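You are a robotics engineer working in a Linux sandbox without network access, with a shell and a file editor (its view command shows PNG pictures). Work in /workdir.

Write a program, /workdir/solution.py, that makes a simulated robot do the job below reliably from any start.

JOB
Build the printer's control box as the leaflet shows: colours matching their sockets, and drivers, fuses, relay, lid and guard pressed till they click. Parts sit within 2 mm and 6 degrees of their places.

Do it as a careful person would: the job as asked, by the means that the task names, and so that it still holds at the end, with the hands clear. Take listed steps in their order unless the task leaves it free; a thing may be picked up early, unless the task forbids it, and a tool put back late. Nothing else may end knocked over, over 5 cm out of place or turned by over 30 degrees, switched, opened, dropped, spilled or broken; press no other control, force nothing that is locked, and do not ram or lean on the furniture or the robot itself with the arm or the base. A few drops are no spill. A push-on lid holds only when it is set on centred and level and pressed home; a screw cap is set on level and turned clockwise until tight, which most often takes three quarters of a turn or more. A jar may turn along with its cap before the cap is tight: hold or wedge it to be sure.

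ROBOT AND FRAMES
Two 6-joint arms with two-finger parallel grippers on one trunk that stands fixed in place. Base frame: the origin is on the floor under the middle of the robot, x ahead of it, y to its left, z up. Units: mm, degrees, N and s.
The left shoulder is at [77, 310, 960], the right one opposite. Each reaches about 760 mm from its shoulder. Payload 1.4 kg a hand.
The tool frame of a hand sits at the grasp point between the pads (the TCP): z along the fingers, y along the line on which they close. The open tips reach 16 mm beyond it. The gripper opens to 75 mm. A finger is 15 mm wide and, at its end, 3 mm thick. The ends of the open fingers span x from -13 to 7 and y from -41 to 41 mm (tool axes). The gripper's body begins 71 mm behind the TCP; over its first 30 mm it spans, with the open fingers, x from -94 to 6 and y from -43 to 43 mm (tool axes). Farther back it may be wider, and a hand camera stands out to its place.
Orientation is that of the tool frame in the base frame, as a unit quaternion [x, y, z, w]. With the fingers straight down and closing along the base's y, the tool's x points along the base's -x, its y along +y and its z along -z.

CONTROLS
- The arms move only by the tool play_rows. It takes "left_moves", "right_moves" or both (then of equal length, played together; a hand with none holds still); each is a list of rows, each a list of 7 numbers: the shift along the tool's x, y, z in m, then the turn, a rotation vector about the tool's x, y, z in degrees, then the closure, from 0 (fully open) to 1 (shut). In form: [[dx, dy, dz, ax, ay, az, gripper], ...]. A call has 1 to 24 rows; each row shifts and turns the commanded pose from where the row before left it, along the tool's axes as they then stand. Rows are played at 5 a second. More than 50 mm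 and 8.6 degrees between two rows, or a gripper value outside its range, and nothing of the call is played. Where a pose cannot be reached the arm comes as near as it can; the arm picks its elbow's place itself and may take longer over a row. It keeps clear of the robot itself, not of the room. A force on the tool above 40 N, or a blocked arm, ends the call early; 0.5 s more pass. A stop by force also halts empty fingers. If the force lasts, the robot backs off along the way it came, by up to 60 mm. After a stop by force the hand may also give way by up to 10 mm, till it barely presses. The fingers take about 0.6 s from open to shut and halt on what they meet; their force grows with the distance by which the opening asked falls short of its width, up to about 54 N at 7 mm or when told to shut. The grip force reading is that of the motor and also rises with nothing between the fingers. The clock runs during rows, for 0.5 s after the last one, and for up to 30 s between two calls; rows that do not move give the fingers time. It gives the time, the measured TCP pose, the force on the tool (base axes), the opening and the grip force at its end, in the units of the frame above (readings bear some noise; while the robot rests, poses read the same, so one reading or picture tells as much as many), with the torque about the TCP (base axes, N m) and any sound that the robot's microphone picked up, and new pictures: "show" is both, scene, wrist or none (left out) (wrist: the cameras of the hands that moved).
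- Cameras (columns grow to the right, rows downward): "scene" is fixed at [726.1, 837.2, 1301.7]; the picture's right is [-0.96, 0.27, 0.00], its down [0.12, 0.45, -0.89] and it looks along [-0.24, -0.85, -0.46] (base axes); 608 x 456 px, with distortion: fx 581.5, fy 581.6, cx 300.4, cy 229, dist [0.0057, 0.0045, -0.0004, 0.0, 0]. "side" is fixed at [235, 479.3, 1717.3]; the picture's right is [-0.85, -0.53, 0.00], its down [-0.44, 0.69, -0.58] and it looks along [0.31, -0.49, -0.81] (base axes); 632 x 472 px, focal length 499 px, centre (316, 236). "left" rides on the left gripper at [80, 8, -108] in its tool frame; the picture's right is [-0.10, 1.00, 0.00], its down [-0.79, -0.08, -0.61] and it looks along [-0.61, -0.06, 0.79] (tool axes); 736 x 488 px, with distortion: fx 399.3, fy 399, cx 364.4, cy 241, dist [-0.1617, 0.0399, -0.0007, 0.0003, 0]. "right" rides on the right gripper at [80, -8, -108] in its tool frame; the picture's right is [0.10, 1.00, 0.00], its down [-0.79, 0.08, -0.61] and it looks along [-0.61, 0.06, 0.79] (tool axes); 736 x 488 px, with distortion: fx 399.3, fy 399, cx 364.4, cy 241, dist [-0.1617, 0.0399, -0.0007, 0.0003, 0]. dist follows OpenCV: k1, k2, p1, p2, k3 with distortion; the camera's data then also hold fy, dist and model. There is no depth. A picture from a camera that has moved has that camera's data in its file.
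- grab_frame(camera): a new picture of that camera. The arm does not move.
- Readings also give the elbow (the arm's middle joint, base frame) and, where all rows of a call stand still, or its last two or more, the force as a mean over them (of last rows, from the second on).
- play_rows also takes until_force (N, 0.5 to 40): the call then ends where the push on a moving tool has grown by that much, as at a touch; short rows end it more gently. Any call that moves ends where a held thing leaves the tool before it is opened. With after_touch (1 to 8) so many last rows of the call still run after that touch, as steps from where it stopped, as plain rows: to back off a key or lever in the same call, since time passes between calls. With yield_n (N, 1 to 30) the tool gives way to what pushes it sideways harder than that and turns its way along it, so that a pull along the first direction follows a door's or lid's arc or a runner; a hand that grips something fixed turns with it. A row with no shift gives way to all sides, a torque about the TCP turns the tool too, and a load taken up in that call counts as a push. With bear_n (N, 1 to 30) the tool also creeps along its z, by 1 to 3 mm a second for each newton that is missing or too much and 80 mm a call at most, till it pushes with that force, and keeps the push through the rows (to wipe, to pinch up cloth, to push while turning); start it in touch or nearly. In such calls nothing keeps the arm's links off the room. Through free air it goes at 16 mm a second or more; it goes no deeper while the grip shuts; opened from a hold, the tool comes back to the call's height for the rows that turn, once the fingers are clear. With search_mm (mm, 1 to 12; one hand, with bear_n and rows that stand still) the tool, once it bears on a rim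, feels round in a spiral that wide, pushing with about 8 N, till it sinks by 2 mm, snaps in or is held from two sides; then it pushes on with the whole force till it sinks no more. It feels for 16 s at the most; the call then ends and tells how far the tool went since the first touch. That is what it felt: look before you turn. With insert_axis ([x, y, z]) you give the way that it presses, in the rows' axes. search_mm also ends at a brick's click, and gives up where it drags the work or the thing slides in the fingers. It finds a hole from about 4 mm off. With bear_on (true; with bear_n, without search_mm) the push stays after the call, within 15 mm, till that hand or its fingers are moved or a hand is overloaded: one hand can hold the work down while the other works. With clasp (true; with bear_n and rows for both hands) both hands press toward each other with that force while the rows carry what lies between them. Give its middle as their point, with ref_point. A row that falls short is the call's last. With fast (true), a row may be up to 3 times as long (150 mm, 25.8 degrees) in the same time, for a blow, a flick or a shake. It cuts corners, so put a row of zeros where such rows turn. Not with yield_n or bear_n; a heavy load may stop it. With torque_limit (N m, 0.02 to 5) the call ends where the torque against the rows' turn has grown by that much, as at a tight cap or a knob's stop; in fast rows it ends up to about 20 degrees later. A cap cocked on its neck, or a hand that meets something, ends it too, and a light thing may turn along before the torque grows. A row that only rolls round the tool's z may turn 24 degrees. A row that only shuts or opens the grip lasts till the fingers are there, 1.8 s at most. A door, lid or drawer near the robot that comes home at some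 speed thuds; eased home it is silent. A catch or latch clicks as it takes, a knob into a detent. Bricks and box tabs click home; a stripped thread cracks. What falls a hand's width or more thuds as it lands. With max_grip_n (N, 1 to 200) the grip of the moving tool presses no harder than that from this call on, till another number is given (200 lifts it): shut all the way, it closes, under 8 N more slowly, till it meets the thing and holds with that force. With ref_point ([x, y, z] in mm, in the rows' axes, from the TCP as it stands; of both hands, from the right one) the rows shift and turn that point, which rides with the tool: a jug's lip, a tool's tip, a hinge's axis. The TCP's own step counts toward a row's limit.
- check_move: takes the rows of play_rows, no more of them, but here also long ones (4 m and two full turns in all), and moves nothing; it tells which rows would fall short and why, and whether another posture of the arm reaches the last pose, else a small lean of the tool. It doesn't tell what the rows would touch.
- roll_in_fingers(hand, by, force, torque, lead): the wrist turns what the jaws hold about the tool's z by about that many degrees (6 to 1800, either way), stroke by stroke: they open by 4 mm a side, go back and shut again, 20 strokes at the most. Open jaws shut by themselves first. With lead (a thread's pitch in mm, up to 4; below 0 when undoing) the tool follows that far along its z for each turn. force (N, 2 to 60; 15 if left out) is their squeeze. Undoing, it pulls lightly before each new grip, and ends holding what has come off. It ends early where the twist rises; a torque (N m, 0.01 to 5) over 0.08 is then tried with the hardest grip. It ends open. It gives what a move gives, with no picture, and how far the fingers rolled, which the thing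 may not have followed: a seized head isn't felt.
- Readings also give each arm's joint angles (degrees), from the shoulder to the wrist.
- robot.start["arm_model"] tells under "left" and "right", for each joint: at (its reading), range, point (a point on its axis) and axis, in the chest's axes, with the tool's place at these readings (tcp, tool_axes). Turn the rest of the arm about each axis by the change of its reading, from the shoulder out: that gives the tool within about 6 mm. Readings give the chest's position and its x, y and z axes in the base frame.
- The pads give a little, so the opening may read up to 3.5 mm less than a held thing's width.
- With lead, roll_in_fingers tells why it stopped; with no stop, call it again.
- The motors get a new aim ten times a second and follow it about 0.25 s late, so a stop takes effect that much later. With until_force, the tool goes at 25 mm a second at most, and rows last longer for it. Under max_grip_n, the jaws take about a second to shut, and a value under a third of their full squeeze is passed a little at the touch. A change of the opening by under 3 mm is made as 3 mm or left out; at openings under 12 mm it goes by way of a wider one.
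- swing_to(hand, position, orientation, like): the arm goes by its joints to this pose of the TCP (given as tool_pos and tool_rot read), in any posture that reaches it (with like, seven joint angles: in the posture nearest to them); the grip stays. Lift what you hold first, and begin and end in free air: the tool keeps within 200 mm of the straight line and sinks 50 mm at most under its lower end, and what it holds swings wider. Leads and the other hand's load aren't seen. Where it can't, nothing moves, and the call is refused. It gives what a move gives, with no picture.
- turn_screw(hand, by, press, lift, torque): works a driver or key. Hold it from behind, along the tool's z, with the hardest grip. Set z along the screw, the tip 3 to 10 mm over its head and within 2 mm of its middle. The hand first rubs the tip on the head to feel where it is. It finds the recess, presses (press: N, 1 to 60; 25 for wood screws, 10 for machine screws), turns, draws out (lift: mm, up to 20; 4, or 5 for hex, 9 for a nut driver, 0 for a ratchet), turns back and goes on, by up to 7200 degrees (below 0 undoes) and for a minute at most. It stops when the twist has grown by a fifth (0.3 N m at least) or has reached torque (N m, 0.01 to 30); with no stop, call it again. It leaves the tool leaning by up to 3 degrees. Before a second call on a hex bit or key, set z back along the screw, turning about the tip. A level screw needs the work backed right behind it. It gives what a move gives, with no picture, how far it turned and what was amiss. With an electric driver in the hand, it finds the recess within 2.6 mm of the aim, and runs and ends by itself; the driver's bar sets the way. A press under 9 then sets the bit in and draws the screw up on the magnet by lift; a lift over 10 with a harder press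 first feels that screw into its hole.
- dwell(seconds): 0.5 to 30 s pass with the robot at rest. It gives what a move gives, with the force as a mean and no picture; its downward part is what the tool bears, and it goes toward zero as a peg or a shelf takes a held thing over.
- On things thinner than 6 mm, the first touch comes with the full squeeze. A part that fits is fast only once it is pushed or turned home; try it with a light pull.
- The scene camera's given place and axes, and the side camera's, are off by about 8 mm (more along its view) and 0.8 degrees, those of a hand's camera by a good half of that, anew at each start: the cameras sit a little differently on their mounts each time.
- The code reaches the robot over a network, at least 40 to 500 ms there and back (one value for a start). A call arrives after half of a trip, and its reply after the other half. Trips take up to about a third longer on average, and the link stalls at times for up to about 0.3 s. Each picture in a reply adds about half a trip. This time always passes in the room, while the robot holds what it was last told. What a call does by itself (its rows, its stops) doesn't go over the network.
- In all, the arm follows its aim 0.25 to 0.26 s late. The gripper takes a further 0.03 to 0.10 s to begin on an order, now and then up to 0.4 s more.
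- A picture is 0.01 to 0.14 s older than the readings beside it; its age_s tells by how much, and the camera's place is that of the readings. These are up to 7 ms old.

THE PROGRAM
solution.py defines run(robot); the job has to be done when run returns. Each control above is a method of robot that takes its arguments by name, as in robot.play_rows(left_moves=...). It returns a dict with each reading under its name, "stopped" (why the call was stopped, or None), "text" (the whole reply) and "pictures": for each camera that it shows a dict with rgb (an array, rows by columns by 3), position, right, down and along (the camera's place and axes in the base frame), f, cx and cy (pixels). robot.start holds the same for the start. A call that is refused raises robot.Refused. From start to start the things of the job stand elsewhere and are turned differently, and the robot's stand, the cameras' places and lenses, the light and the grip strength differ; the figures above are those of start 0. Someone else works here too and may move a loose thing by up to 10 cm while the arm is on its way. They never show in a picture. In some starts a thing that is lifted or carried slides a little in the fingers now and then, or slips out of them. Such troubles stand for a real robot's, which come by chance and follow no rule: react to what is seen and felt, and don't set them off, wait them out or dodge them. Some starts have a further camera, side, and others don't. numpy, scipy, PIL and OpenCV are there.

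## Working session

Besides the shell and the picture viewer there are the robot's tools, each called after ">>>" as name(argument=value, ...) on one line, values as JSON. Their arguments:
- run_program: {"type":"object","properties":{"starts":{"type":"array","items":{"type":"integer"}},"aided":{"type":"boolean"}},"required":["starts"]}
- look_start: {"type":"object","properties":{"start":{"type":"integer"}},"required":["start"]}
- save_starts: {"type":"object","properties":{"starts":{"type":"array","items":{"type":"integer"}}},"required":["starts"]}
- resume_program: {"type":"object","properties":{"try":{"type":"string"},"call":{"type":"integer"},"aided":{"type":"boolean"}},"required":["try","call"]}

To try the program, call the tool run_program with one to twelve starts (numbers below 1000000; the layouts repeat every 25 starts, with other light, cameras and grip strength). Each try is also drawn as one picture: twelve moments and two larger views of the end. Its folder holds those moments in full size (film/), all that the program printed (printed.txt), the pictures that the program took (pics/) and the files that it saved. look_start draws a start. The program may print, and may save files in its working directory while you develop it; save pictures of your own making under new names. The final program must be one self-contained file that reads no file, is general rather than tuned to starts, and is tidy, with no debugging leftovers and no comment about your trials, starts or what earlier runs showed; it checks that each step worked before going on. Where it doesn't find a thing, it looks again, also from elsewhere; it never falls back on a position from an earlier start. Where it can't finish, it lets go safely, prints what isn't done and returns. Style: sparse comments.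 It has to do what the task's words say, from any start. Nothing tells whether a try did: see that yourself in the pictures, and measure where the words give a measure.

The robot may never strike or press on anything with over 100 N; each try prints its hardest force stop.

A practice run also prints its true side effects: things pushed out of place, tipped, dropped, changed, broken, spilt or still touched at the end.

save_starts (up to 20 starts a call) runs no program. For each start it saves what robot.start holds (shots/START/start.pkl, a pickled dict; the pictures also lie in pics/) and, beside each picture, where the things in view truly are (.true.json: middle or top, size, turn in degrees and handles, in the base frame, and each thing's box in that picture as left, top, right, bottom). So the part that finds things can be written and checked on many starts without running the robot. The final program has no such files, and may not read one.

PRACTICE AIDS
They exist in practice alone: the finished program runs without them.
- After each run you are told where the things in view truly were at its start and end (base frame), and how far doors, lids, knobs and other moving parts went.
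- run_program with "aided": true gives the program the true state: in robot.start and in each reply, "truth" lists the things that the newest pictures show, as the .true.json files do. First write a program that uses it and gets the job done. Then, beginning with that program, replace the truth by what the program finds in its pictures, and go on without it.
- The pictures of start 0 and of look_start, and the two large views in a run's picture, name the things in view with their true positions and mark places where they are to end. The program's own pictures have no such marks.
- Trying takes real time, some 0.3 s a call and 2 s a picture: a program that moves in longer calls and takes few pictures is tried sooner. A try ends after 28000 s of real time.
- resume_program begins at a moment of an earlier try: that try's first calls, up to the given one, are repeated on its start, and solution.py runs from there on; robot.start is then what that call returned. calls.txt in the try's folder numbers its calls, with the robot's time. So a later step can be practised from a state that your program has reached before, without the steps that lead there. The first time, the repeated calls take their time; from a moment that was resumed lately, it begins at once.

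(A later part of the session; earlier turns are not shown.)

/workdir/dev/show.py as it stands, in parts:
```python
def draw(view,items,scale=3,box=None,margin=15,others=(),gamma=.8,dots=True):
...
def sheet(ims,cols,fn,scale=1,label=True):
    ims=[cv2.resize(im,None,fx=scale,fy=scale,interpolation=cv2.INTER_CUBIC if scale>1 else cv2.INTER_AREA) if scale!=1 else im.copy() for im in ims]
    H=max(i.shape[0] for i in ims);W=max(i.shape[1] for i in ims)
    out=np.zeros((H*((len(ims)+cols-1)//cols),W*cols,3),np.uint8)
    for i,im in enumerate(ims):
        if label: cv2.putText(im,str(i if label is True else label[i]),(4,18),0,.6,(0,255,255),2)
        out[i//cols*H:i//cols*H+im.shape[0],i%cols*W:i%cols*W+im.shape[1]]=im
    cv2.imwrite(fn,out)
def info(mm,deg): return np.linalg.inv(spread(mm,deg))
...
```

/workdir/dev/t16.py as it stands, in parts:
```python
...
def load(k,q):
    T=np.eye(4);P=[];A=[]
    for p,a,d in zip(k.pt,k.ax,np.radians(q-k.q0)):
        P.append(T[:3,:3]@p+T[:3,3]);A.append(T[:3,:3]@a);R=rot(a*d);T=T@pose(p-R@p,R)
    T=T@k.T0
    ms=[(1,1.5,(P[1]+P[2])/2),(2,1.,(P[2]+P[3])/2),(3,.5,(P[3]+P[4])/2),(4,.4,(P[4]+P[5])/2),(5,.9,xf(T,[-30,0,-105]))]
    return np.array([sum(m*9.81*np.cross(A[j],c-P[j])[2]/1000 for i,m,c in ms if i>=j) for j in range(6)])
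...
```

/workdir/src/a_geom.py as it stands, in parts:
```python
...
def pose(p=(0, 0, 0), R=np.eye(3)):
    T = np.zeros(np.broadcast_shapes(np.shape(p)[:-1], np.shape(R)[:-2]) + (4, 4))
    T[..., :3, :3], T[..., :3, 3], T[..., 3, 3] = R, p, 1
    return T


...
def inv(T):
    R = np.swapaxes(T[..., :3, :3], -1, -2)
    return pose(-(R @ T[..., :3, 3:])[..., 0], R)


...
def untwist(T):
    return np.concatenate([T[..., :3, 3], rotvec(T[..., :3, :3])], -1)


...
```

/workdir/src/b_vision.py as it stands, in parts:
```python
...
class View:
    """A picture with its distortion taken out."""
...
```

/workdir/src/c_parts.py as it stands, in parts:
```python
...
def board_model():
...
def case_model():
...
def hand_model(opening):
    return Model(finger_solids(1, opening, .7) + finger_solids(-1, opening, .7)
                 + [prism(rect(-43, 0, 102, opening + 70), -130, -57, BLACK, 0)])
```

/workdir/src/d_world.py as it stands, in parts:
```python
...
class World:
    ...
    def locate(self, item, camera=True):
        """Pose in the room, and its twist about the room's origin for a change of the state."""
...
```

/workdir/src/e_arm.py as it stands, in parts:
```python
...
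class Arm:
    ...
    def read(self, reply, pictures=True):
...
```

```bash
cd /workdir && cat src/e_arm.py dev/hooks.py dev/x1.py dev/core.py dev/show.py dev/lk.py dev/truth.py
```

```text
# ---------------------------------------------------------------- moving a soft arm

class Trouble(Exception):
    pass


class Arm:
    """q holds the joint angles as read and cmd as commanded; goals are true poses of the tool."""
    STIFFNESS = np.radians([80, 80, 80, 14, 10, 10])

    def __init__(self, robot, name):
        self.robot, self.name, self.kin = robot, name, Kinematics(robot.start, name)
        self.world = self.slot = self.seen_at = self.held = None
        self.lash, self.closure, self.q, self.sounds = 0., 0., self.kin.q0, []
        self.drag = np.zeros((2, 6))
        self.shapes = {}
        self.read(robot.start, False)
        self.view = View(robot.start['pictures'][name])
        self.mount = inv(self.kin.tool(self.q)) @ self.view.given
        self.cmd = self.q

    def shape(self):
        opening = round(self.width * 2) / 2
        if opening not in self.shapes:
            self.shapes[opening] = hand_model(opening)
        return self.shapes[opening]

    def read(self, reply, pictures=True):
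        picture = reply.get('pictures', {}).get(self.name) if pictures else None
        self.view = View(picture) if picture else None
        key = self.name + '_'
        if self.view:
            T = self.view.given @ inv(self.mount)
        else:
            T = pose(reply[key + 'tool_pos'], Rotation.from_quat(reply[key + 'tool_rot']).as_matrix())
        q = self.kin.joints(T)
        if np.isnan(q).any():
            q = np.delete(reply[key + 'joint angles'], 2)
        self.lash, self.q = np.clip(self.lash + (q[0] - self.q[0]) / .2, -1, 1), q
        self.width = reply[key + 'grip_width']
        self.force = np.array(reply.get(key + 'mean force', reply[key + 'ft_force']), float)
        self.sounds += [line for line in reply['text'].split('\n') if 'sound' in line or 'hear' in line]

    def sync(self, q=None):
        """Make the commanded pose known again by giving it outright."""
        q = self.q if q is None else q
        T = self.kin.tool(q)
        reply = self.robot.swing_to(hand=self.name, position=T[:3, 3].tolist(), like=np.insert(q, 2, 0).tolist(),
                                    orientation=Rotation.from_matrix(T[:3, :3]).as_quat().tolist())
        self.cmd = q
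        self.read(reply)

    def play(self, commands, still=0, show=False, closure=None, **options):
        """Command these joint angles, one set a row."""
        self.closure = self.closure if closure is None else closure
        path = [self.cmd]
        for q in commands:
            if np.isnan(q).any():
                raise Trouble('a pose is out of reach')
            step = inv(self.kin.tool(path[-1])) @ self.kin.tool(q)
            count = int(max(np.linalg.norm(step[:3, 3]) / 45, angle(step) / 7.8)) + 1
            path += list(np.linspace(path[-1], q, count + 1)[1:])
        path = np.array(path + [path[-1]] * still)
        T = self.kin.tool(path)
        steps = untwist(inv(T[:-1]) @ T[1:]) * np.repeat([.001, 180 / np.pi], 3)
        rows = np.c_[np.where(np.abs(steps) < 1e-9, 0, steps), np.full(len(steps), self.closure)].tolist()
        for i in range(0, len(rows), 24):
            last = dict(show='wrist') if show and i + 24 >= len(rows) else {}
            reply = self.robot.play_rows(**{self.name + '_moves': rows[i:i + 24]}, **options, **last)
            self.read(reply)
            if reply['stopped'] or 'out of reach' in reply['text']:
                self.sync()
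                raise Trouble('the %s arm was stopped: %s' % (self.name, reply['stopped'] or 'out of reach'))
        self.cmd = path[-1]

    def look(self, *things):
        """Track these things in a fresh picture."""
        if self.view is None:
            self.play([], 1, show=True)
        view, self.view = self.view, None
        self.last = view
        self.world.age(self)
        return [self.world.track(self, view, thing) for thing in things]

    def tool(self):
        return self.world.where(self)

    def solve(self, T):
        """The joint readings at which the tool is truly at T."""
        true = q = self.kin.joints(T)
        for _ in range(2):
            q = true - self.world.error(self, q)
        return q

    def friction(self, q, way):
        """How far the command has to lead each joint to keep it moving that way."""
        w = xf(self.kin.tool(q), self.kin.wrist) - self.kin.base
        band = np.array([.27, .5 + .0026 * np.hypot(w[0], w[1]), .95, .9, .9, .9])
        return way * (band + np.where(way > 0, *self.drag))

    def follow(self, qs, show=False, still=3, closure=None, **options):
        """Lead the joints along these readings against their friction, then let them rest."""
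        qs = np.array([self.q, *qs])
        ahead = np.arange(len(qs) - 1)
        commands = []
        for i in ahead:
            rest = qs[min(i + 5, len(qs) - 1)] - qs[max(min(i, len(qs) - 6), 0)]
            commands.append(qs[i + 1] + self.friction(qs[i + 1], np.sign(rest) * (np.abs(rest) > .12)))
        self.play(commands + [commands[-1]] * still + [qs[-1]], 1, show, closure, **options)

    def move(self, *goals, speed=30, **options):
        """Go straight from goal to goal at about speed mm a row, easing off at the end."""
        corners = [self.tool(), *goals]
        lengths = [max(np.linalg.norm((inv(A) @ B)[:3, 3]), angle(inv(A) @ B) * 4.5, .01)
                   for A, B in zip(corners, goals)]
        ends = np.cumsum([0, *lengths])
        left, marks = 0., []
        while left < ends[-1] - .2 or not marks:
            marks.insert(0, ends[-1] - left)
            left += min(speed, 1 + .9 * left, 6 + .5 * (ends[-1] - left))
        legs = np.clip(np.searchsorted(ends, marks) - 1, 0, len(goals) - 1)
        self.follow([self.solve(between(corners[k], goals[k], (m - ends[k]) / lengths[k]))
                     for m, k in zip(marks, legs)], **options)

    def nudge(self, dq, show=False):
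        """Pulse the joints on by dq and learn their friction from how far they got."""
        q, way = self.q, np.sign(dq)
        rows = 2 if np.abs(dq).max() < .6 else 4
        self.play([q + dq + self.friction(q, way)] * rows + [q + dq], 1, show)
        short = np.clip((dq - (self.q - q)) * way, -.4, .4)
        stuck = np.abs(self.q - q) < .03
        for side, moved in enumerate((way > 0, way < 0)):
            self.drag[side] += moved * np.where(stuck, np.maximum(.6 * short, .1), .5 * short)
        self.drag = np.clip(self.drag, -.6, .8)

    def creep(self, goal, point, mm, degrees, rise=0., tries=25):
        """Bring a point of the tool within mm (x, y, height) of its place at goal, or rise mm above it.

        With a rise, it aims so that lowering the shoulder alone sets the point on its place. x and y are
        along and across the fingers' plane.
        """
        for attempt in range(tries + 1):
            T = self.tool()
            level = np.c_[np.cross(goal[:3, 1], UP), goal[:3, 1], UP].T
            A = np.kron(np.eye(2), level @ T[:3, :3]) @ adjoint(pose(-point))
            J = A @ self.kin.jacobian(self.q + self.world.error(self, self.q))
            miss = np.r_[level @ (xf(goal, point) - xf(T, point)), level @ rotvec(goal[:3, :3] @ T[:3, :3].T)]
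            W = np.eye(6)
            if rise:
                W[:2, 2] = -J[:2, 1] / J[2, 1]
            miss = W @ miss + rise * np.eye(6)[2]
            scale = 1 / np.r_[mm, np.radians(degrees)] / (1 + max(0, attempt - 12) * .08)
            J, miss = scale[:, None] * (W @ J), scale * miss
            if np.abs(miss).max() < 1 or attempt == tries:
                return np.abs(miss).max() < 1
            best = np.inf, None
            for chosen in itertools.product((0, 1), repeat=6):
                K = J * chosen
                noise = (K * K).sum(0)
                dq = np.linalg.solve(K.T @ K + np.diag(.03 * noise + .01), K.T @ miss)
                cost = ((miss - K @ dq) ** 2).sum() + noise @ (.06 ** 2 + .03 * dq ** 2)
                if any(chosen) and cost < best[0]:
                    best = cost, dq
            self.nudge(np.clip(best[1], -2.5, 2.5))

    def grip(self, opening, force=None, show=False):
        options = {} if force is None else dict(max_grip_n=force)
        self.play([], 5 if force else 3, show, 1 - opening / 75, **options)

    def lean(self, force, point):
        """The lead of the commands that makes a point of the tool push with this force."""
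        T = self.tool()
        J = T[:3, :3] @ (adjoint(pose(-point)) @ self.kin.jacobian(self.q))[:3]
        return J.T @ force * (180 / np.pi / 1000) / self.STIFFNESS
import pickle, time
np.set_printoptions(precision=2, suppress=True, linewidth=190)
LOOKS=[];VERB=[1];CUR={}
_match=World.match
def match(self,view,model,T,S,others,slack=5):
    t=time.process_time();f=_match(self,view,model,T,S,others,slack);CUR['fit']=(f,T,S,time.process_time()-t);return f
World.match=match
_track=World.track
def track(self,arm,view,thing):
    r=_track(self,arm,view,thing);f,T,S,dt=CUR['fit']
    CUR.setdefault('log',[]).append('%s %s'%(thing.name,'-' if f is None or not f.seen else '%s%.2f n%d s%.0f'%('' if r else 'NO ',f.score,f.seen,f.surprise)))
    return r
World.track=track
_look=Arm.look
def look(self,*things):
    CUR['log']=[];r=_look(self,*things);w=self.world
    items=[(t.model,w.relative(self,t)[0]) for t in things if t.T is not None]
    others=[s for s in w.screens(self) if not any(s[0] is m and np.allclose(s[1],T) for m,T in items)]
    n=len(LOOKS);LOOKS.append(1)
    cv2.imwrite('look%03d.jpg'%n,draw(self.last,items,1.5,[40,20,824,532],others=others),[1,88])
    with open('looks.pkl','ab') as fh: pickle.dump(dict(n=n,hand=self.name,q=self.q,width=self.width,pic=CUR.get('pic'+self.name),x=w.x.copy(),cam=w.locate(self)[0],tool=self.tool(),things={t.name:(w.where(t),getattr(t.parent,'name',None)) for t in w.things if t.T is not None}),fh)
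    if VERB[0]: LOG('  look%03d'%n,self.name[0],'; '.join(CUR['log']))
    return r
Arm.look=look
_read=Arm.read
def read(self,reply,pictures=True):
    _read(self,reply,pictures);CUR['t']=reply['time'];CUR['reply']=reply
    if 'truth' in reply: CUR['truth']=reply['truth']
    if self.view is not None: CUR['pic'+self.name]=reply['pictures'][self.name]
    extra=[l for l in reply['text'].split('\n') if not l.startswith(('left_','right_','chest','time','left joints','right joints','truth'))]
    if extra and pictures: LOG('   >>',extra)
Arm.read=read
_f=[]
def LOG(*a):
    with open('log.txt','a') as fh: print('%6.1f'%CUR.get('t',0),*a,file=fh)
PINCH=np.array([-1.,0,12])
def hold(point,yaw,tilt):
    R=aim(yaw,tilt);return pose(np.array(point)-R@PINCH,R)
def up(T,h): return pose([0,0,h])@T
def err(A,B): return untwist(inv(A)@B)*[1,1,1,57.3,57.3,57.3]
def run(robot):
    L,R=Arm(robot,'left'),Arm(robot,'right')
    board=Thing('board',board_model());case=Thing('case',case_model(),least=.3);dm=driver_model()
    drivers=[Thing('driver%d'%i,dm) for i in range(4)]
    w=World([L,R],[board,case,*drivers])
    tr={}
    for t in robot.start['truth']: tr.setdefault(t['name'],[]).append(t)
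    put=lambda th,t,z:w.put(th,flat(*t['centre'][:2],z,t['yaw']),(8,8,.3),(.3,.3,3))
    put(board,tr['main board'][0],TRAY);put(case,tr['controller case'][0],TABLE)
    for d,t in zip(drivers,sorted(tr['stepper driver'],key=lambda t:(t['centre'][1]//20,t['centre'][0]))): put(d,t,TRAY)
    for a in(L,R):
        LOG(w.calibrate(a,a.view),w.calibrate(a,a.view),w.x[a.slot[25:]]);a.view=None;a.sync()
    R.move(hold([300,-400,930],0,0))
    tilt=20
    def pick(a,th,point,opening):
        G=hold(point,90,tilt)
        for h in(70,25):
            a.move(up(w.where(th)@G,h)@pose([0,0,-.4*h]),show=True,closure=1-(75 if h>50 else opening)/75);a.look(*{board:1,th:1})
        a.move(up(w.where(th)@G,3),speed=8,show=True);a.look(*{board:1,th:1})
        t=CUR['t'];ok=a.creep(w.where(th)@G,PINCH,(1,.5,.8),(1,1.5,1.5));LOG('creep',ok,CUR['t']-t,err(w.where(th)@G,a.tool()))
        a.grip(0,30,True);LOG('width',a.width)
        w.attach(th,a);w.loosen(th,(.7,.7,.3),(1.5,1.5,1.5));a.look(th)
        LOG('in hand',err(inv(G),inv(a.tool())@w.where(th)))
        a.move(up(a.tool(),35),speed=10,show=True);w.loosen(th,(.3,.3,.3),(1,1,1));a.look(th)
        LOG('in hand',err(inv(G),inv(a.tool())@w.where(th)))
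    def seat(a,th,base,S,touch,depth,maxf):
        def goal(h=0): return up(w.where(base)@S,h)@inv(inv(a.tool())@w.where(th))
        def pt(): return (inv(a.tool())@w.where(th))[:3,3]
        def rel(): return err(w.where(base)@S,w.where(th))
        for h in(touch+35,touch+8):
            a.move(goal(h),speed=20,show=True);w.loosen(th,(.1,.1,.1),(.2,.2,.2));a.look(base,th);LOG('hover',rel())
        for i in range(3):
            t=CUR['t'];ok=a.creep(goal(touch),pt(),(.2,.2,1),(1,1,.5),rise=2.5);r=rel();a.look(base,th);LOG('creep',ok,CUR['t']-t,r,'->',rel(),a.drag.ravel())
            if np.abs(r-rel())[:2].max()<.15: break
        dq=np.eye(6)[1]*(rel()[2]-touch+1)/6.5
        a.play([a.q+a.friction(a.q,np.sign(dq))+dq*k for k in(.3,.6,1,1)],2,True);w.loosen(base,(.3,.3,0),(0,0,.3));w.loosen(th,(.1,.1,.1),(.5,.5,.5));a.look(base,th);LOG('touch',rel(),a.force)
        for F in(2,5,10,15,20,26,32):
            if F>maxf: break
            way=np.sign(a.solve(up(a.tool(),-3))-a.q)*[0,1,1,1,0,0]
            c=a.q+a.lean(-UP*F,pt())+a.friction(a.q,way)*.7
            a.play([(a.cmd+c)/2,c],3,True);w.loosen(base,(1,1,0),(0,0,1));w.loosen(th,(.3,.3,.5),(1,1,1));a.look(base,th);LOG('press',F,rel(),a.force,a.width)
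            if rel()[2]<.5 and F>4: break
        a.play([(a.cmd+a.q)/2,a.q],2)
    try:
        L.move(up(w.where(board)@hold([2,-9,17],90,0),130),show=True);L.look(board);L.look(board,case)
        L.move(up(w.where(case)@hold([0,0,0],60,10),130),show=True);L.look(board,case)
        pick(L,board,[2,-9,17],36)
        seat(L,board,case,flat(0,0,11),5.4,5.4,5)
        L.grip(34);w.attach(board,None);L.move(up(L.tool(),50),speed=12,show=True);w.put(board,w.where(case)@flat(0,0,11),(1,1,.3),(.3,.3,1));L.look(board,case);LOG('board',err(w.where(case),w.where(board)))
        w.attach(case,board)
        for d,(x,y) in zip(drivers,DRIVER_SOCKETS):
            pick(L,d,[0,0,18],30)
            seat(L,d,board,flat(x,y,3.1),6,6,32)
            L.grip(21);w.attach(d,board);L.move(up(L.tool(),35),speed=8,show=True);w.loosen(d,(.5,.5,.5),(1,1,1));w.loosen(board,(1,1,0),(0,0,1));L.look(board,d);LOG('after',err(w.where(board)@flat(x,y,3.1),w.where(d)))
    except Trouble as e: LOG('TROUBLE',e)
    print(open('log.txt').read()[-1500:])
import glob,pickle,sys,time,json
for _f in sorted(glob.glob('/workdir/src/[a-z]_*.py')): exec(compile(open(_f).read(),_f,'exec'))
np.set_printoptions(precision=2,suppress=True,linewidth=170)
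exec(open('/workdir/dev/show.py').read())
def draw(view,items,scale=3,box=None,margin=15,others=(),gamma=.8,dots=True):
    im=(255*(view.image[...,::-1].clip(0,255)/255)**gamma).astype(np.uint8)
    U=[view.pixel(xf(T,m.edges(view,T,[o for o in items if o[1] is not T]+list(others))['P'])) for m,T in items]
    if box is None:
        uv=np.vstack(U+[np.zeros((0,2))])
        if not len(uv): uv=np.array([[0,0],view.size])
        box=np.r_[np.maximum(uv.min(0)-margin,0),uv.max(0)+margin]
    box=np.array(box).astype(int)
    im=cv2.resize(im[box[1]:box[3],box[0]:box[2]],None,fx=scale,fy=scale,interpolation=cv2.INTER_CUBIC)
    for uv,c in zip(U,[(0,255,255),(255,0,255),(255,255,0),(255,255,255)]*5):
        for p in ((uv-box[:2]+.5)*scale-.5 if dots else ()): cv2.circle(im,tuple(np.rint(p*16).astype(int)),10 if scale>1.5 else 6,c,-1,cv2.LINE_AA,4)
    return np.ascontiguousarray(im[::-1,::-1])
def sheet(ims,cols,fn,scale=1,label=True):
    ims=[cv2.resize(im,None,fx=scale,fy=scale,interpolation=cv2.INTER_CUBIC if scale>1 else cv2.INTER_AREA) if scale!=1 else im.copy() for im in ims]
    H=max(i.shape[0] for i in ims);W=max(i.shape[1] for i in ims)
    out=np.zeros((H*((len(ims)+cols-1)//cols),W*cols,3),np.uint8)
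    for i,im in enumerate(ims):
        if label: cv2.putText(im,str(i if label is True else label[i]),(4,18),0,.6,(0,255,255),2)
        out[i//cols*H:i//cols*H+im.shape[0],i%cols*W:i%cols*W+im.shape[1]]=im
    cv2.imwrite(fn,out)
def info(mm,deg): return np.linalg.inv(spread(mm,deg))
def locate(view,model,T,prior,span=20,others=(),scales=(1,),turns=(0,),blur=1):
    best=[]
    for k in scales:
        for a in turns:
            T1=T@pose(model.centre,spin(2,a))@pose(-model.centre);T1[:3,3]+=xf(T,model.centre)*(k-1)
            best.append(sweep(view,model,T1,span,others,blur))
    best.sort(key=lambda b:-b[0])
    return max((Fit(view,model,T1,T1,prior,others,(5*blur,4,3,2,1.5)) for s,T1 in best[:3]),key=lambda r:r.score)
def ba(make,par,VT,fixed=(),iters=6,prior=None,reach=(3,2,1.5),T0s=None,sig=2.,others=None):
    prior=info(20,5) if prior is None else prior
    keys=[k for k in par if k not in fixed];par=dict(par);VT=list(VT)
    from scipy.spatial import cKDTree
    for it in range(iters):
        M=make(**par);dP=[]
        for k in keys:
            M2=make(**{**par,k:par[k]+1e-3});d,j=cKDTree(M2.P).query(M.P);dP.append((M2.P[j]-M.P)/1e-3*(d<.01)[:,None])
        dP=np.array(dP);A=np.eye(len(keys))/sig**2;b=np.zeros(len(keys));sc=[];rms=[]
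        for j,(v,T) in enumerate(VT):
            F=Fit(v,M,T,T0s[j] if T0s else T,prior,others[j] if others else (),reach);VT[j]=(v,F.T);sc.append(F.score);E=F.edges
            if E is None or F.score<.25: continue
            J=E['J'];G=np.einsum('nc,knc->nk',J[:,:3],dP[:,E['i']]);w=E['used']*2
            Hi=np.linalg.inv((J*w[:,None]).T@J+prior);C=(G*w[:,None]).T@J
            A+=(G*w[:,None]).T@G-C@Hi@C.T;b+=G.T@(w*E['miss']);rms.append(np.sqrt((w*E['miss']**2).sum()/w.sum()))
        for k,x in zip(keys,np.linalg.solve(A,b)): par[k]+=x*1.2
    print('scores',np.array(sc),'rms',np.mean(rms))
    print(', '.join('%s=%.2f'%(k,par[k]) for k in par))
    return par,VT
def reading(o,h): return pose(o[h+'_tool_pos'],Rotation.from_quat(o[h+'_tool_rot']).as_matrix())
import sys,cv2,numpy as np,glob
exec(open('/workdir/dev/show.py').read())
d=glob.glob('/workdir/runs/%s*'%sys.argv[1])[0];ns=[int(a) for a in sys.argv[2].split(',')];mode=sys.argv[3] if len(sys.argv)>3 else 'f'
ims=[cv2.imread(f'{d}/look{n:03d}.jpg') for n in ns]
if mode=='c': sheet([i[250:700,340:840] for i in ims],3,'/workdir/v/a.png',label=ns)
else: sheet(ims,2 if len(ns)<5 else 3,'/workdir/v/a.png',.7 if len(ns)<5 else .5,label=ns)
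import json,glob,pickle,numpy as np
def truth(s):
    th={}
    for f in glob.glob(f'/workdir/shots/{s}/pics/*.true.json'):
        for t in json.load(open(f))['things']: th[(t['name'],tuple(t['centre']))]=t
    D={}
    for (n,c),t in sorted(th.items()): D.setdefault(n,[]).append(t)
    return D
if __name__=='__main__':
    for s in range(25):
        D=truth(s);f=lambda n:'%4d %4d %4d'%(*D[n][0]['centre'][:2],D[n][0]['yaw']) if n in D else ' '*14
        print('%2d'%s,' | '.join(f(n) for n in('board tray','lid tray','controller case','case lid','case fan','fan guard','relay')),D['relay'][0]['foot_top_z'][0] if 'relay' in D else '')
```

```bash
cd /workdir && cat runs/009_start6/log.txt | cut -c1-220 | head -120; ls runs/009_start6 start0/pics; python dev/truth.py
```

```text
   0.0 True True [ 0.3   1.85 -5.97  0.01 -0.   -0.  ]
   1.1 True True [ 1.   -5.2  -1.35  0.   -0.   -0.  ]
   9.8   look000 l board 0.69 n924 s7
  11.2   look001 l board 0.71 n924 s0; case 0.55 n438 s4
  15.7   look002 l board -; case 0.58 n371 s5
  19.7   look003 l board 0.69 n876 s1
  23.0   look004 l board 0.65 n765 s1
  26.2   look005 l board 0.63 n595 s0
  27.8 creep True 1.6000000000000014 [ 0.49  0.14  0.4  -0.22  0.05  0.23]
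  30.1 width 19.2
  30.1   look006 l board 0.63 n612 s0
  30.1 in hand [ 0.05  0.98  0.42  0.04 -0.04  0.27]
  33.4   look007 l board 0.60 n613 s0
  33.4 in hand [ 0.04  0.94  0.42  0.1  -0.04  0.32]
  37.8   look008 l case 0.44 n191 s2; board 0.60 n614 s0
  37.8 hover [-5.55 -1.58 35.37 -0.68  0.74 -0.04]
  41.1   look009 l case 0.49 n278 s4; board 0.61 n613 s0
  41.1 hover [-3.18 -0.54 10.43 -0.12  0.39  0.33]
  47.8   look010 l case 0.53 n287 s0; board 0.62 n613 s0
  47.8 creep True 6.699999999999996 [ 0.71  0.57  7.48 -0.16 -0.23 -0.  ] -> [ 0.63  0.19  7.81 -0.19 -0.23  0.04] [ 0.   -0.09  0.    0.    0.18  0.2   0.    0.09  0.51 -0.07 -0.16 -0.01]
  50.1   look011 l case 0.52 n287 s0; board 0.60 n613 s0
  50.1 creep True 2.3000000000000043 [ 0.59  0.59  7.5  -0.09 -0.18 -0.06] -> [ 0.58  0.22  7.72 -0.17 -0.17 -0.  ] [ 0.   -0.09  0.    0.    0.18  0.2   0.    0.09  0.51 -0.06 -0.16  0.09]
  56.5   look012 l case 0.52 n285 s0; board 0.60 n613 s0
  56.5 creep True 6.399999999999999 [ 0.51  0.32  7.25 -0.18 -0.06  0.02] -> [ 0.46  0.11  7.61 -0.18 -0.15  0.05] [ 0.   -0.09  0.    0.    0.18  0.28  0.    0.1   0.51  0.04 -0.16  0.22]
  58.5   look013 l case 0.53 n284 s4; board 0.61 n613 s0
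  58.5 touch [ 0.41  0.18  7.36 -0.1   0.01  0.07] [-0.4  -0.24  3.45]
  60.2   look014 l case 0.52 n284 s1; board 0.60 n613 s0
  60.2 press 2 [ 0.38  0.17  7.31 -0.02  0.09  0.08] [-0.23 -0.39  3.92] 19.2
  62.5   look015 l case 0.52 n281 s3; board 0.61 n613 s0
  62.5 press 5 [0.34 0.25 7.01 0.13 0.19 0.05] [ 0.57 -0.62  8.96] 19.2
  69.0   look016 l board NO 0.67 n855 s67; case 0.61 n383 s11
  69.0 board [-0.1   0.34 11.02 -0.1  -0.03  0.05]
  74.3   look017 l board 0.41 n575 s3; driver0 0.72 n189 s2
  77.7   look018 l board 0.42 n209 s2; driver0 0.72 n174 s2
  80.7   look019 l board 0.42 n107 s1; driver0 0.74 n180 s5
  83.9 creep True 3.200000000000003 [-0.24  0.09 -0.22 -0.39  0.19 -0.1 ]
  86.5 width 10.8
  86.5   look020 l driver0 0.77 n123 s0
  86.5 in hand [ 0.02  0.56 -0.73  0.68 -0.55 -0.53]
  90.1   look021 l driver0 0.75 n125 s0
  90.1 in hand [ 0.01  0.67 -0.8   0.79 -0.63 -0.41]
  95.2   look022 l board 0.66 n825 s30; driver0 0.70 n138 s1
  95.2 hover [-1.06  2.2  36.98 -0.03  0.19  0.53]
  98.0   look023 l board 0.63 n772 s4; driver0 0.67 n140 s0
  98.0 hover [-2.31 -2.   11.85 -0.43  0.01  0.03]
 117.7   look024 l board NO 0.62 n733 s110; driver0 0.63 n140 s0
 117.7 creep True 19.700000000000003 [ 0.58  0.79  8.61 -0.43 -0.34  0.44] -> [ 0.68  0.63  8.95 -0.39 -0.44  0.45] [ 0.   -0.27 -0.2   0.01  0.09  0.2   0.    0.16  0.29  0.06 -0.25  0.1 ]
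 120.0   look025 l board NO 0.62 n732 s98; driver0 0.62 n140 s0
 120.0 creep True 2.299999999999997 [ 0.6   0.86  8.85 -0.41 -0.33  0.4 ] -> [ 0.63  0.66  8.95 -0.38 -0.4   0.42] [ 0.   -0.27 -0.2   0.01  0.09  0.2   0.    0.16  0.29  0.06 -0.25  0.1 ]
 120.9   look026 l board NO 0.60 n733 s88; driver0 0.61 n140 s0
 120.9 creep True 0.9000000000000057 [ 0.63  0.66  8.95 -0.38 -0.4   0.42] -> [ 0.64  0.72  8.95 -0.37 -0.39  0.44] [ 0.   -0.27 -0.2   0.01  0.09  0.2   0.    0.16  0.29  0.06 -0.25  0.1 ]
 122.8   look027 l board NO 0.59 n719 s78; driver0 0.62 n140 s0
 122.8 touch [-0.29 -0.17  6.34 -0.65 -0.12  0.5 ] [-0.54  0.65  1.21]
 124.7   look028 l board 0.61 n715 s60; driver0 0.62 n139 s0
 124.7 press 2 [ 0.24  2.29 10.12 -0.48 -0.64  0.5 ] [ 0.18 -0.32  1.3 ] 10.8
 126.8   look029 l board 0.59 n736 s9; driver0 0.65 n140 s0
 126.8 press 5 [-1.88 -0.04  7.96 -0.62 -0.14  0.39] [-0.48  0.24  7.31] 10.8
 128.8   look030 l board 0.60 n733 s10; driver0 0.66 n140 s0
 128.8 press 10 [-1.92 -0.04  8.19 -0.01  0.05  0.51] [-0.11  0.25 12.25] 10.8
 130.8   look031 l board 0.60 n730 s15; driver0 0.64 n140 s0
 130.8 press 15 [-1.87  0.02  8.14  0.18  0.05  0.49] [-0.78  0.9  18.03] 10.8
 133.1   look032 l board 0.60 n714 s49; driver0 0.64 n141 s0
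 133.1 press 20 [-1.81  0.19  8.05  0.37  0.24  0.63] [-0.08  0.9  23.49] 10.8
 135.2   look033 l board NO 0.60 n688 s168; driver0 0.64 n139 s0
 135.2 press 26 [-4.05 -1.85  3.16 -0.46  0.88  0.7 ] [-0.03  0.5  28.12] 10.8
 136.9    >> ['stops so far: 1', 'stopped in row 4 (left hand): the arm was blocked; the commanded pose is now the measured one']
 137.8    >> ['stops so far: 1']
 137.8 TROUBLE the left arm was stopped: stopped in row 4 (left hand): the arm was blocked; the commanded pose is now the measured one
runs/009_start6:
calls.txt
film
film.png
log.txt
look000.jpg
look001.jpg
look002.jpg
look003.jpg
look004.jpg
look005.jpg
look006.jpg
look007.jpg
look008.jpg
look009.jpg
look010.jpg
look011.jpg
look012.jpg
look013.jpg
look014.jpg
look015.jpg
look016.jpg
look017.jpg
look018.jpg
look019.jpg
look020.jpg
look021.jpg
look022.jpg
look023.jpg
look024.jpg
look025.jpg
look026.jpg
look027.jpg
look028.jpg
look029.jpg
look030.jpg
look031.jpg
look032.jpg
look033.jpg
looks.pkl
pics
printed.txt
solution.py

start0/pics:
000_left.json
000_left.png
000_right.json
000_right.png
000_scene.json
000_scene.png
000_side.json
000_side.png
 0  535  211  -90 |  524 -288  -91 |  602  -50 -179 |  529 -210  -91 |  564 -421  -38 |  560 -313 -135 |  524 -511 -102 750.0
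 1  464  331  -93 |  461 -205  -91 |  472   55  102 |  453 -110  126 |  420 -242  -91 |  467 -410 -113 |  458 -344  104 754.0
 2  510  286  -88 |  518 -265  -90 |  567    1  -83 |  556 -204  -95 |  478 -303  -90 |  489 -368    8 |  542 -440  168 750.0
 3  429  266  -92 |  418 -262  -92 |  398    9   15 |  426 -184  -92 |  376 -298  -92 |  478 -287   19 |  481 -391  153 754.0
 4                |  507 -284  -89 |  611   -3  172 |  510 -206  -89 |  465 -396 -164 |  548 -321  -89 |  631 -351  -66 750.0
 5  410  331  -85 |  405 -209  -89 |  404   60   55 |  377 -192  -60 |  386 -328  -93 |  450 -328  -68 |  457 -401 -171 750.0
 6  379  210  -88 |  370 -301  -86 |  411  -39  -89 |  384 -217   33 |  334 -430  150 |  361 -335  -51 |  483 -507   98 750.0
 7  524  221  -97 |  519 -320  -93 |  540  -40 -167 |  528 -242  -93 |  481 -388  156 |  560 -405  143 |  470 -458  143 754.0
 8  523  269  -94 |  521 -294  -87 |  598  -17  -77 |  543 -237   13 |  484 -334  -87 |  494 -418  -56 |  600 -385  130 754.0
 9  480  274  -89 |  463 -241  -92 |  513    6  -15 |  470 -163  -92 |  518 -448    1 |  413 -375  -27 |  484 -386   73 754.0
10  450  221  -89 |  451 -325  -89 |  485  -49    7 |  424 -235  103 |  433 -363   46 |  515 -350  149 |  591 -366  159 750.0
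11  467  325  -94 |  470 -237  -87 |  457   36 -151 |  433 -141  -41 |  450 -318  -32 |  512 -272  -87 |  546 -375  132 754.0
12  414  284  -96 |  416 -287  -88 |  526  -32  159 |  417 -209  -88 |  435 -322 -110 |  396 -421 -169 |  472 -422   -6 754.0
13  460  238  -89 |  465 -270  -91 |  519  -11  -16 |  483 -171 -176 |  468 -369  -43 |  505 -308  -91 |  429 -422  131 754.0
14  411  235  -83 |  415 -327  -88 |  418  -34  155 |  435 -232 -159 |  388 -439 -101 |  396 -348  124 |  550 -520  -97 750.0
15                |                |  545   95 -173 |  470  -65  -90 |  422 -363   30 |  496 -211  135 |  420 -319   78 750.0
16  502  185  -89 |  514 -394  -90 |  531 -108   86 |  519 -316  -90 |  474 -432  -90 |  459 -501 -148 |  520 -408   55 754.0
17  395  332  -90 |  422 -227  -90 |  463   45   28 |  446 -158  -19 |  379 -340 -110 |  469 -275   87 |  363 -285 -163 754.0
18  523  274  -87 |  524 -262  -90 |  600   -7  -13 |  527 -170  171 |  501 -399  105 |  543 -321   72 |  594 -464  117 750.0
19  424  167  -94 |  419 -354  -92 |  493 -100  -89 |  426 -277  -92 |  363 -431  120 |  481 -489  -17 |  402 -504  -94 754.0
20  420  328  -87 |                |  506   56  158 |  430 -120  -91 |  415 -333   97 |  492 -242  149 |  428 -249 -140 754.0
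21  437  300  -89 |  400 -265  -91 |  438    4   96 |  381 -226  -78 |  363 -398  142 |  434 -377  -24 |  529 -366   84 750.0
22  495  338  -89 |                |  623   58   72 |  525 -214    7 |  461 -336   78 |  556 -322   52 |  496 -391 -177 750.0
23  447  184  -91 |  468 -365  -90 |  546  -96  -15 |  473 -287  -90 |  414 -445 -132 |  514 -425  -85 |  585 -549   55 750.0
24  477  329  -95 |  468 -259  -94 |  449    8  -36 |  478 -181  -94 |  517 -362   69 |  440 -284    9 |  445 -347 -130 754.0
```

View /workdir/start0/pics/000_scene.png

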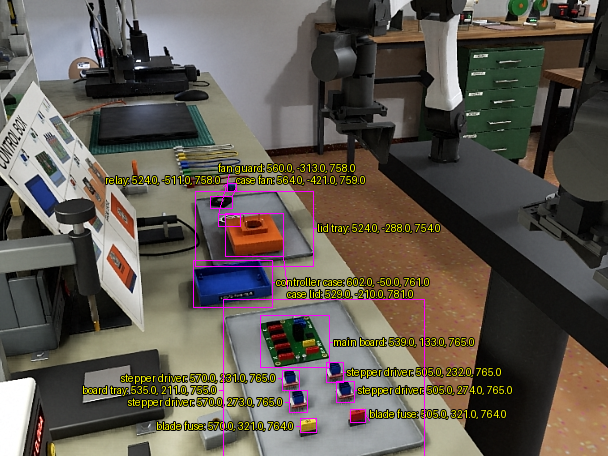

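```bash
cd /workdir && python dev/lk.py 009 14,16,19,30 && python - <<'E'
import json
for t in json.load(open('shots/6/pics/000_scene.true.json'))['things']: print({k:v for k,v in t.items() if k!='box'})
E
cat runs/009_start6/printed.txt | tail -30 | cut -c1-250; tail -3 runs/009_start6/calls.txt | cut -c1-300
```

```text
{'name': 'controller case', 'centre': [411.0, -39.0, 761.0], 'size': [124.0, 96.0, 22.0], 'yaw': -89.0, 'tilt': 0, 'foot_top_z': [750.0, 772.0]}
{'name': 'main board', 'centre': [387.0, 133.0, 765.0], 'size': [110.0, 82.0, 22.0], 'yaw': -88.0, 'tilt': 0, 'foot_top_z': [754.0, 776.0]}
{'name': 'case fan', 'centre': [334.0, -430.0, 759.0], 'size': [40.0, 40.0, 10.0], 'yaw': 150.0, 'tilt': 0, 'foot_top_z': [754.0, 764.0]}
{'name': 'stepper driver', 'centre': [347.0, 271.0, 765.0], 'size': [15.0, 20.0, 22.0], 'yaw': -88.0, 'tilt': 0, 'foot_top_z': [754.0, 776.0]}
{'name': 'stepper driver', 'centre': [348.0, 229.0, 765.0], 'size': [15.0, 20.0, 22.0], 'yaw': -88.0, 'tilt': 0, 'foot_top_z': [754.0, 776.0]}
{'name': 'stepper driver', 'centre': [412.0, 274.0, 765.0], 'size': [15.0, 20.0, 22.0], 'yaw': -88.0, 'tilt': 0, 'foot_top_z': [754.0, 776.0]}
{'name': 'stepper driver', 'centre': [413.0, 232.0, 765.0], 'size': [15.0, 20.0, 22.0], 'yaw': -88.0, 'tilt': 0, 'foot_top_z': [754.0, 776.0]}
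{'name': 'blade fuse', 'centre': [345.0, 319.0, 764.0], 'size': [6.0, 19.0, 20.0], 'yaw': -88.0, 'tilt': 2, 'foot_top_z': [754.0, 774.0]}
{'name': 'blade fuse', 'centre': [410.0, 321.0, 764.0], 'size': [6.0, 19.0, 20.0], 'yaw': -88.0, 'tilt': 2, 'foot_top_z': [754.0, 774.0]}
{'name': 'relay', 'centre': [483.0, -507.0, 758.0], 'size': [16.0, 19.0, 22.0], 'yaw': 98.0, 'tilt': 90, 'foot_top_z': [750.0, 765.0]}
{'name': 'case lid', 'centre': [384.0, -217.0, 781.0], 'size': [124.0, 96.0, 55.0], 'yaw': 33.0, 'tilt': 0, 'foot_top_z': [754.0, 809.0]}
{'name': 'fan guard', 'centre': [361.0, -335.0, 758.0], 'size': [40.0, 40.0, 9.0], 'yaw': -51.0, 'tilt': 0, 'foot_top_z': [754.0, 763.0]}
{'name': 'board tray', 'centre': [379.0, 210.0, 755.0], 'size': [330.0, 200.0, 10.0], 'yaw': -88.0, 'tilt': 0, 'foot_top_z': [750.0, 760.0]}
{'name': 'lid tray', 'centre': [370.0, -301.0, 754.0], 'size': [330.0, 200.0, 9.0], 'yaw': -86.0, 'tilt': 0, 'foot_top_z': [750.0, 759.0]}
{'name': 'brass insert', 'centre': [530.0, 290.0, 772.0], 'moves': 'slides', 'axis': [0.0, 0.0, -1.0], 'now': 0.0, 'shut_open': [0.0, 3.0]}
{'name': 'sensor block', 'centre': [530.0, 290.0, 761.0], 'size': [40.0, 40.0, 22.0], 'yaw': -82.0, 'tilt': 0, 'foot_top_z': [750.0, 772.0]}
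0.60 n733 s88; driver0 0.61 n140 s0
 120.9 creep True 0.9000000000000057 [ 0.63  0.66  8.95 -0.38 -0.4   0.42] -> [ 0.64  0.72  8.95 -0.37 -0.39  0.44] [ 0.   -0.27 -0.2   0.01  0.09  0.2   0.    0.16  0.29  0.06 -0.25  0.1 ]
 122.8   look027 l board NO 0.59 n719 s78; driver0 0.62 n140 s0
 122.8 touch [-0.29 -0.17  6.34 -0.65 -0.12  0.5 ] [-0.54  0.65  1.21]
 124.7   look028 l board 0.61 n715 s60; driver0 0.62 n139 s0
 124.7 press 2 [ 0.24  2.29 10.12 -0.48 -0.64  0.5 ] [ 0.18 -0.32  1.3 ] 10.8
 126.8   look029 l board 0.59 n736 s9; driver0 0.65 n140 s0
 126.8 press 5 [-1.88 -0.04  7.96 -0.62 -0.14  0.39] [-0.48  0.24  7.31] 10.8
 128.8   look030 l board 0.60 n733 s10; driver0 0.66 n140 s0
 128.8 press 10 [-1.92 -0.04  8.19 -0.01  0.05  0.51] [-0.11  0.25 12.25] 10.8
 130.8   look031 l board 0.60 n730 s15; driver0 0.64 n140 s0
 130.8 press 15 [-1.87  0.02  8.14  0.18  0.05  0.49] [-0.78  0.9  18.03] 10.8
 133.1   look032 l board 0.60 n714 s49; driver0 0.64 n141 s0
 133.1 press 20 [-1.81  0.19  8.05  0.37  0.24  0.63] [-0.08  0.9  23.49] 10.8
 135.2   look033 l board NO 0.60 n688 s168; driver0 0.64 n139 s0
 135.2 press 26 [-4.05 -1.85  3.16 -0.46  0.88  0.7 ] [-0.03  0.5  28.12] 10.8
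 136.9    >> ['stops so far: 1', 'stopped in row 4 (left hand): the arm was blocked; the commanded pose is now the measured one']
 137.8    >> ['stops so far: 1']
 137.8 TROUBLE the left arm was stopped: stopped in row 4 (left hand): the arm was blocked; the commanded pose is now the measured one

65 135.2 s play_rows
66 136.9 s play_rows
67 137.8 s swing_to
```

View /workdir/v/a.png

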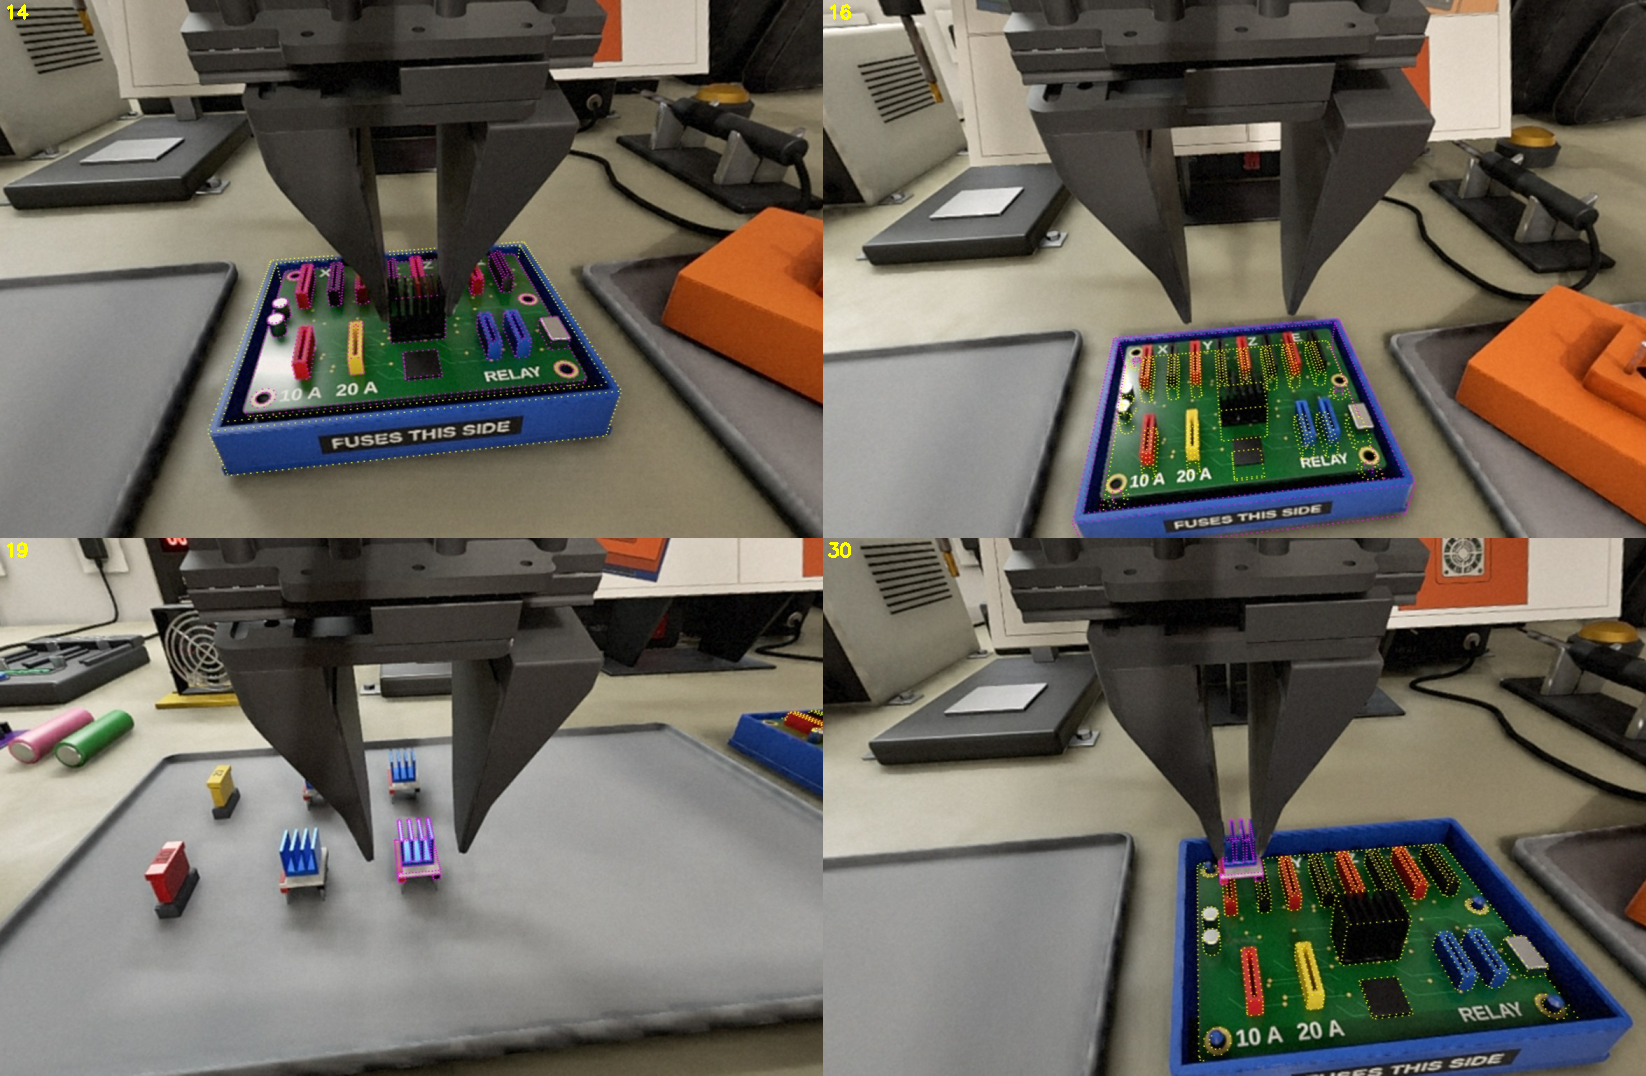

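```bash
cd /workdir && cat > dev/t1.py <<'E'
exec(open('/workdir/dev/core.py').read())
def looks(run):
    out=[];fh=open(glob.glob('/workdir/runs/%s*/looks.pkl'%run)[0],'rb')
    while 1:
        try: out.append(pickle.load(fh))
        except EOFError: return out
def err(A,B): return untwist(inv(A)@B)*[1,1,1,57.3,57.3,57.3]
if __name__=='__main__':
  L=looks('009');B,C=board_model(),case_model()
  ims=[]
  for n in(2,14,16,22,23,24,27,28,30,33):
    l=L[n];v=View(l['pic']);Ci=inv(l['cam']);hand=(hand_model(l['width']),Ci@l['tool'])
    Tb=Ci@l['things']['board'][0];Tc=Ci@l['things']['case'][0]
    if n==2:
        ims.append(draw(v,[(C,Tc)],3,dots=False));continue
    best=None
    for dz in(0,3.5,7):
        f=locate(v,B,Tb@pose([0,0,dz]),info(10,5),15,[hand,(C,Tc)])
        if best is None or f.score>best.score: best=f
    fb=best
    fc=locate(v,C,Tc,info(10,5),15,[hand,(B,fb.T)])
    print(n,'%.2f %.2f'%(fb.score,fc.score),err(fc.T,fb.T),np.sqrt(np.diag(np.linalg.inv(fc.H)))[:3])
    if n in(16,30): ims.append(draw(v,[(C,fc.T),(B,fb.T)],3))
  sheet(ims,2,'/workdir/v/a.png',1)
E
python dev/t1.py
```

```text
14 0.61 0.55 [ 0.38  0.11 18.63  0.76  0.11  0.1 ] [0.05 0.09 0.08]
16 0.68 0.65 [ 0.32  1.95 18.18 -0.34 -0.01 -0.07] [0.04 0.09 0.09]
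22 0.67 0.74 [ 0.3   1.81 18.12 -0.    0.02  0.02] [0.05 0.21 0.15]
23 0.61 0.64 [ 0.33  2.21 17.85 -0.2  -0.1  -0.08] [0.04 0.09 0.11]
24 0.62 0.65 [ 0.03 -0.27 11.99 -0.36  0.01 -0.18] [0.04 0.08 0.1 ]
27 0.58 0.63 [ 0.04 -0.16 11.86 -0.3  -0.08 -0.21] [0.04 0.08 0.1 ]
28 0.59 0.64 [ 0.04 -0.16 11.85 -0.25 -0.07 -0.19] [0.04 0.08 0.1 ]
30 0.57 0.64 [ 0.06 -0.12 11.85 -0.3  -0.08 -0.22] [0.04 0.08 0.1 ]
33 0.60 0.63 [ 0.1  -0.05 11.84 -0.23 -0.07 -0.25] [0.04 0.08 0.09]
```

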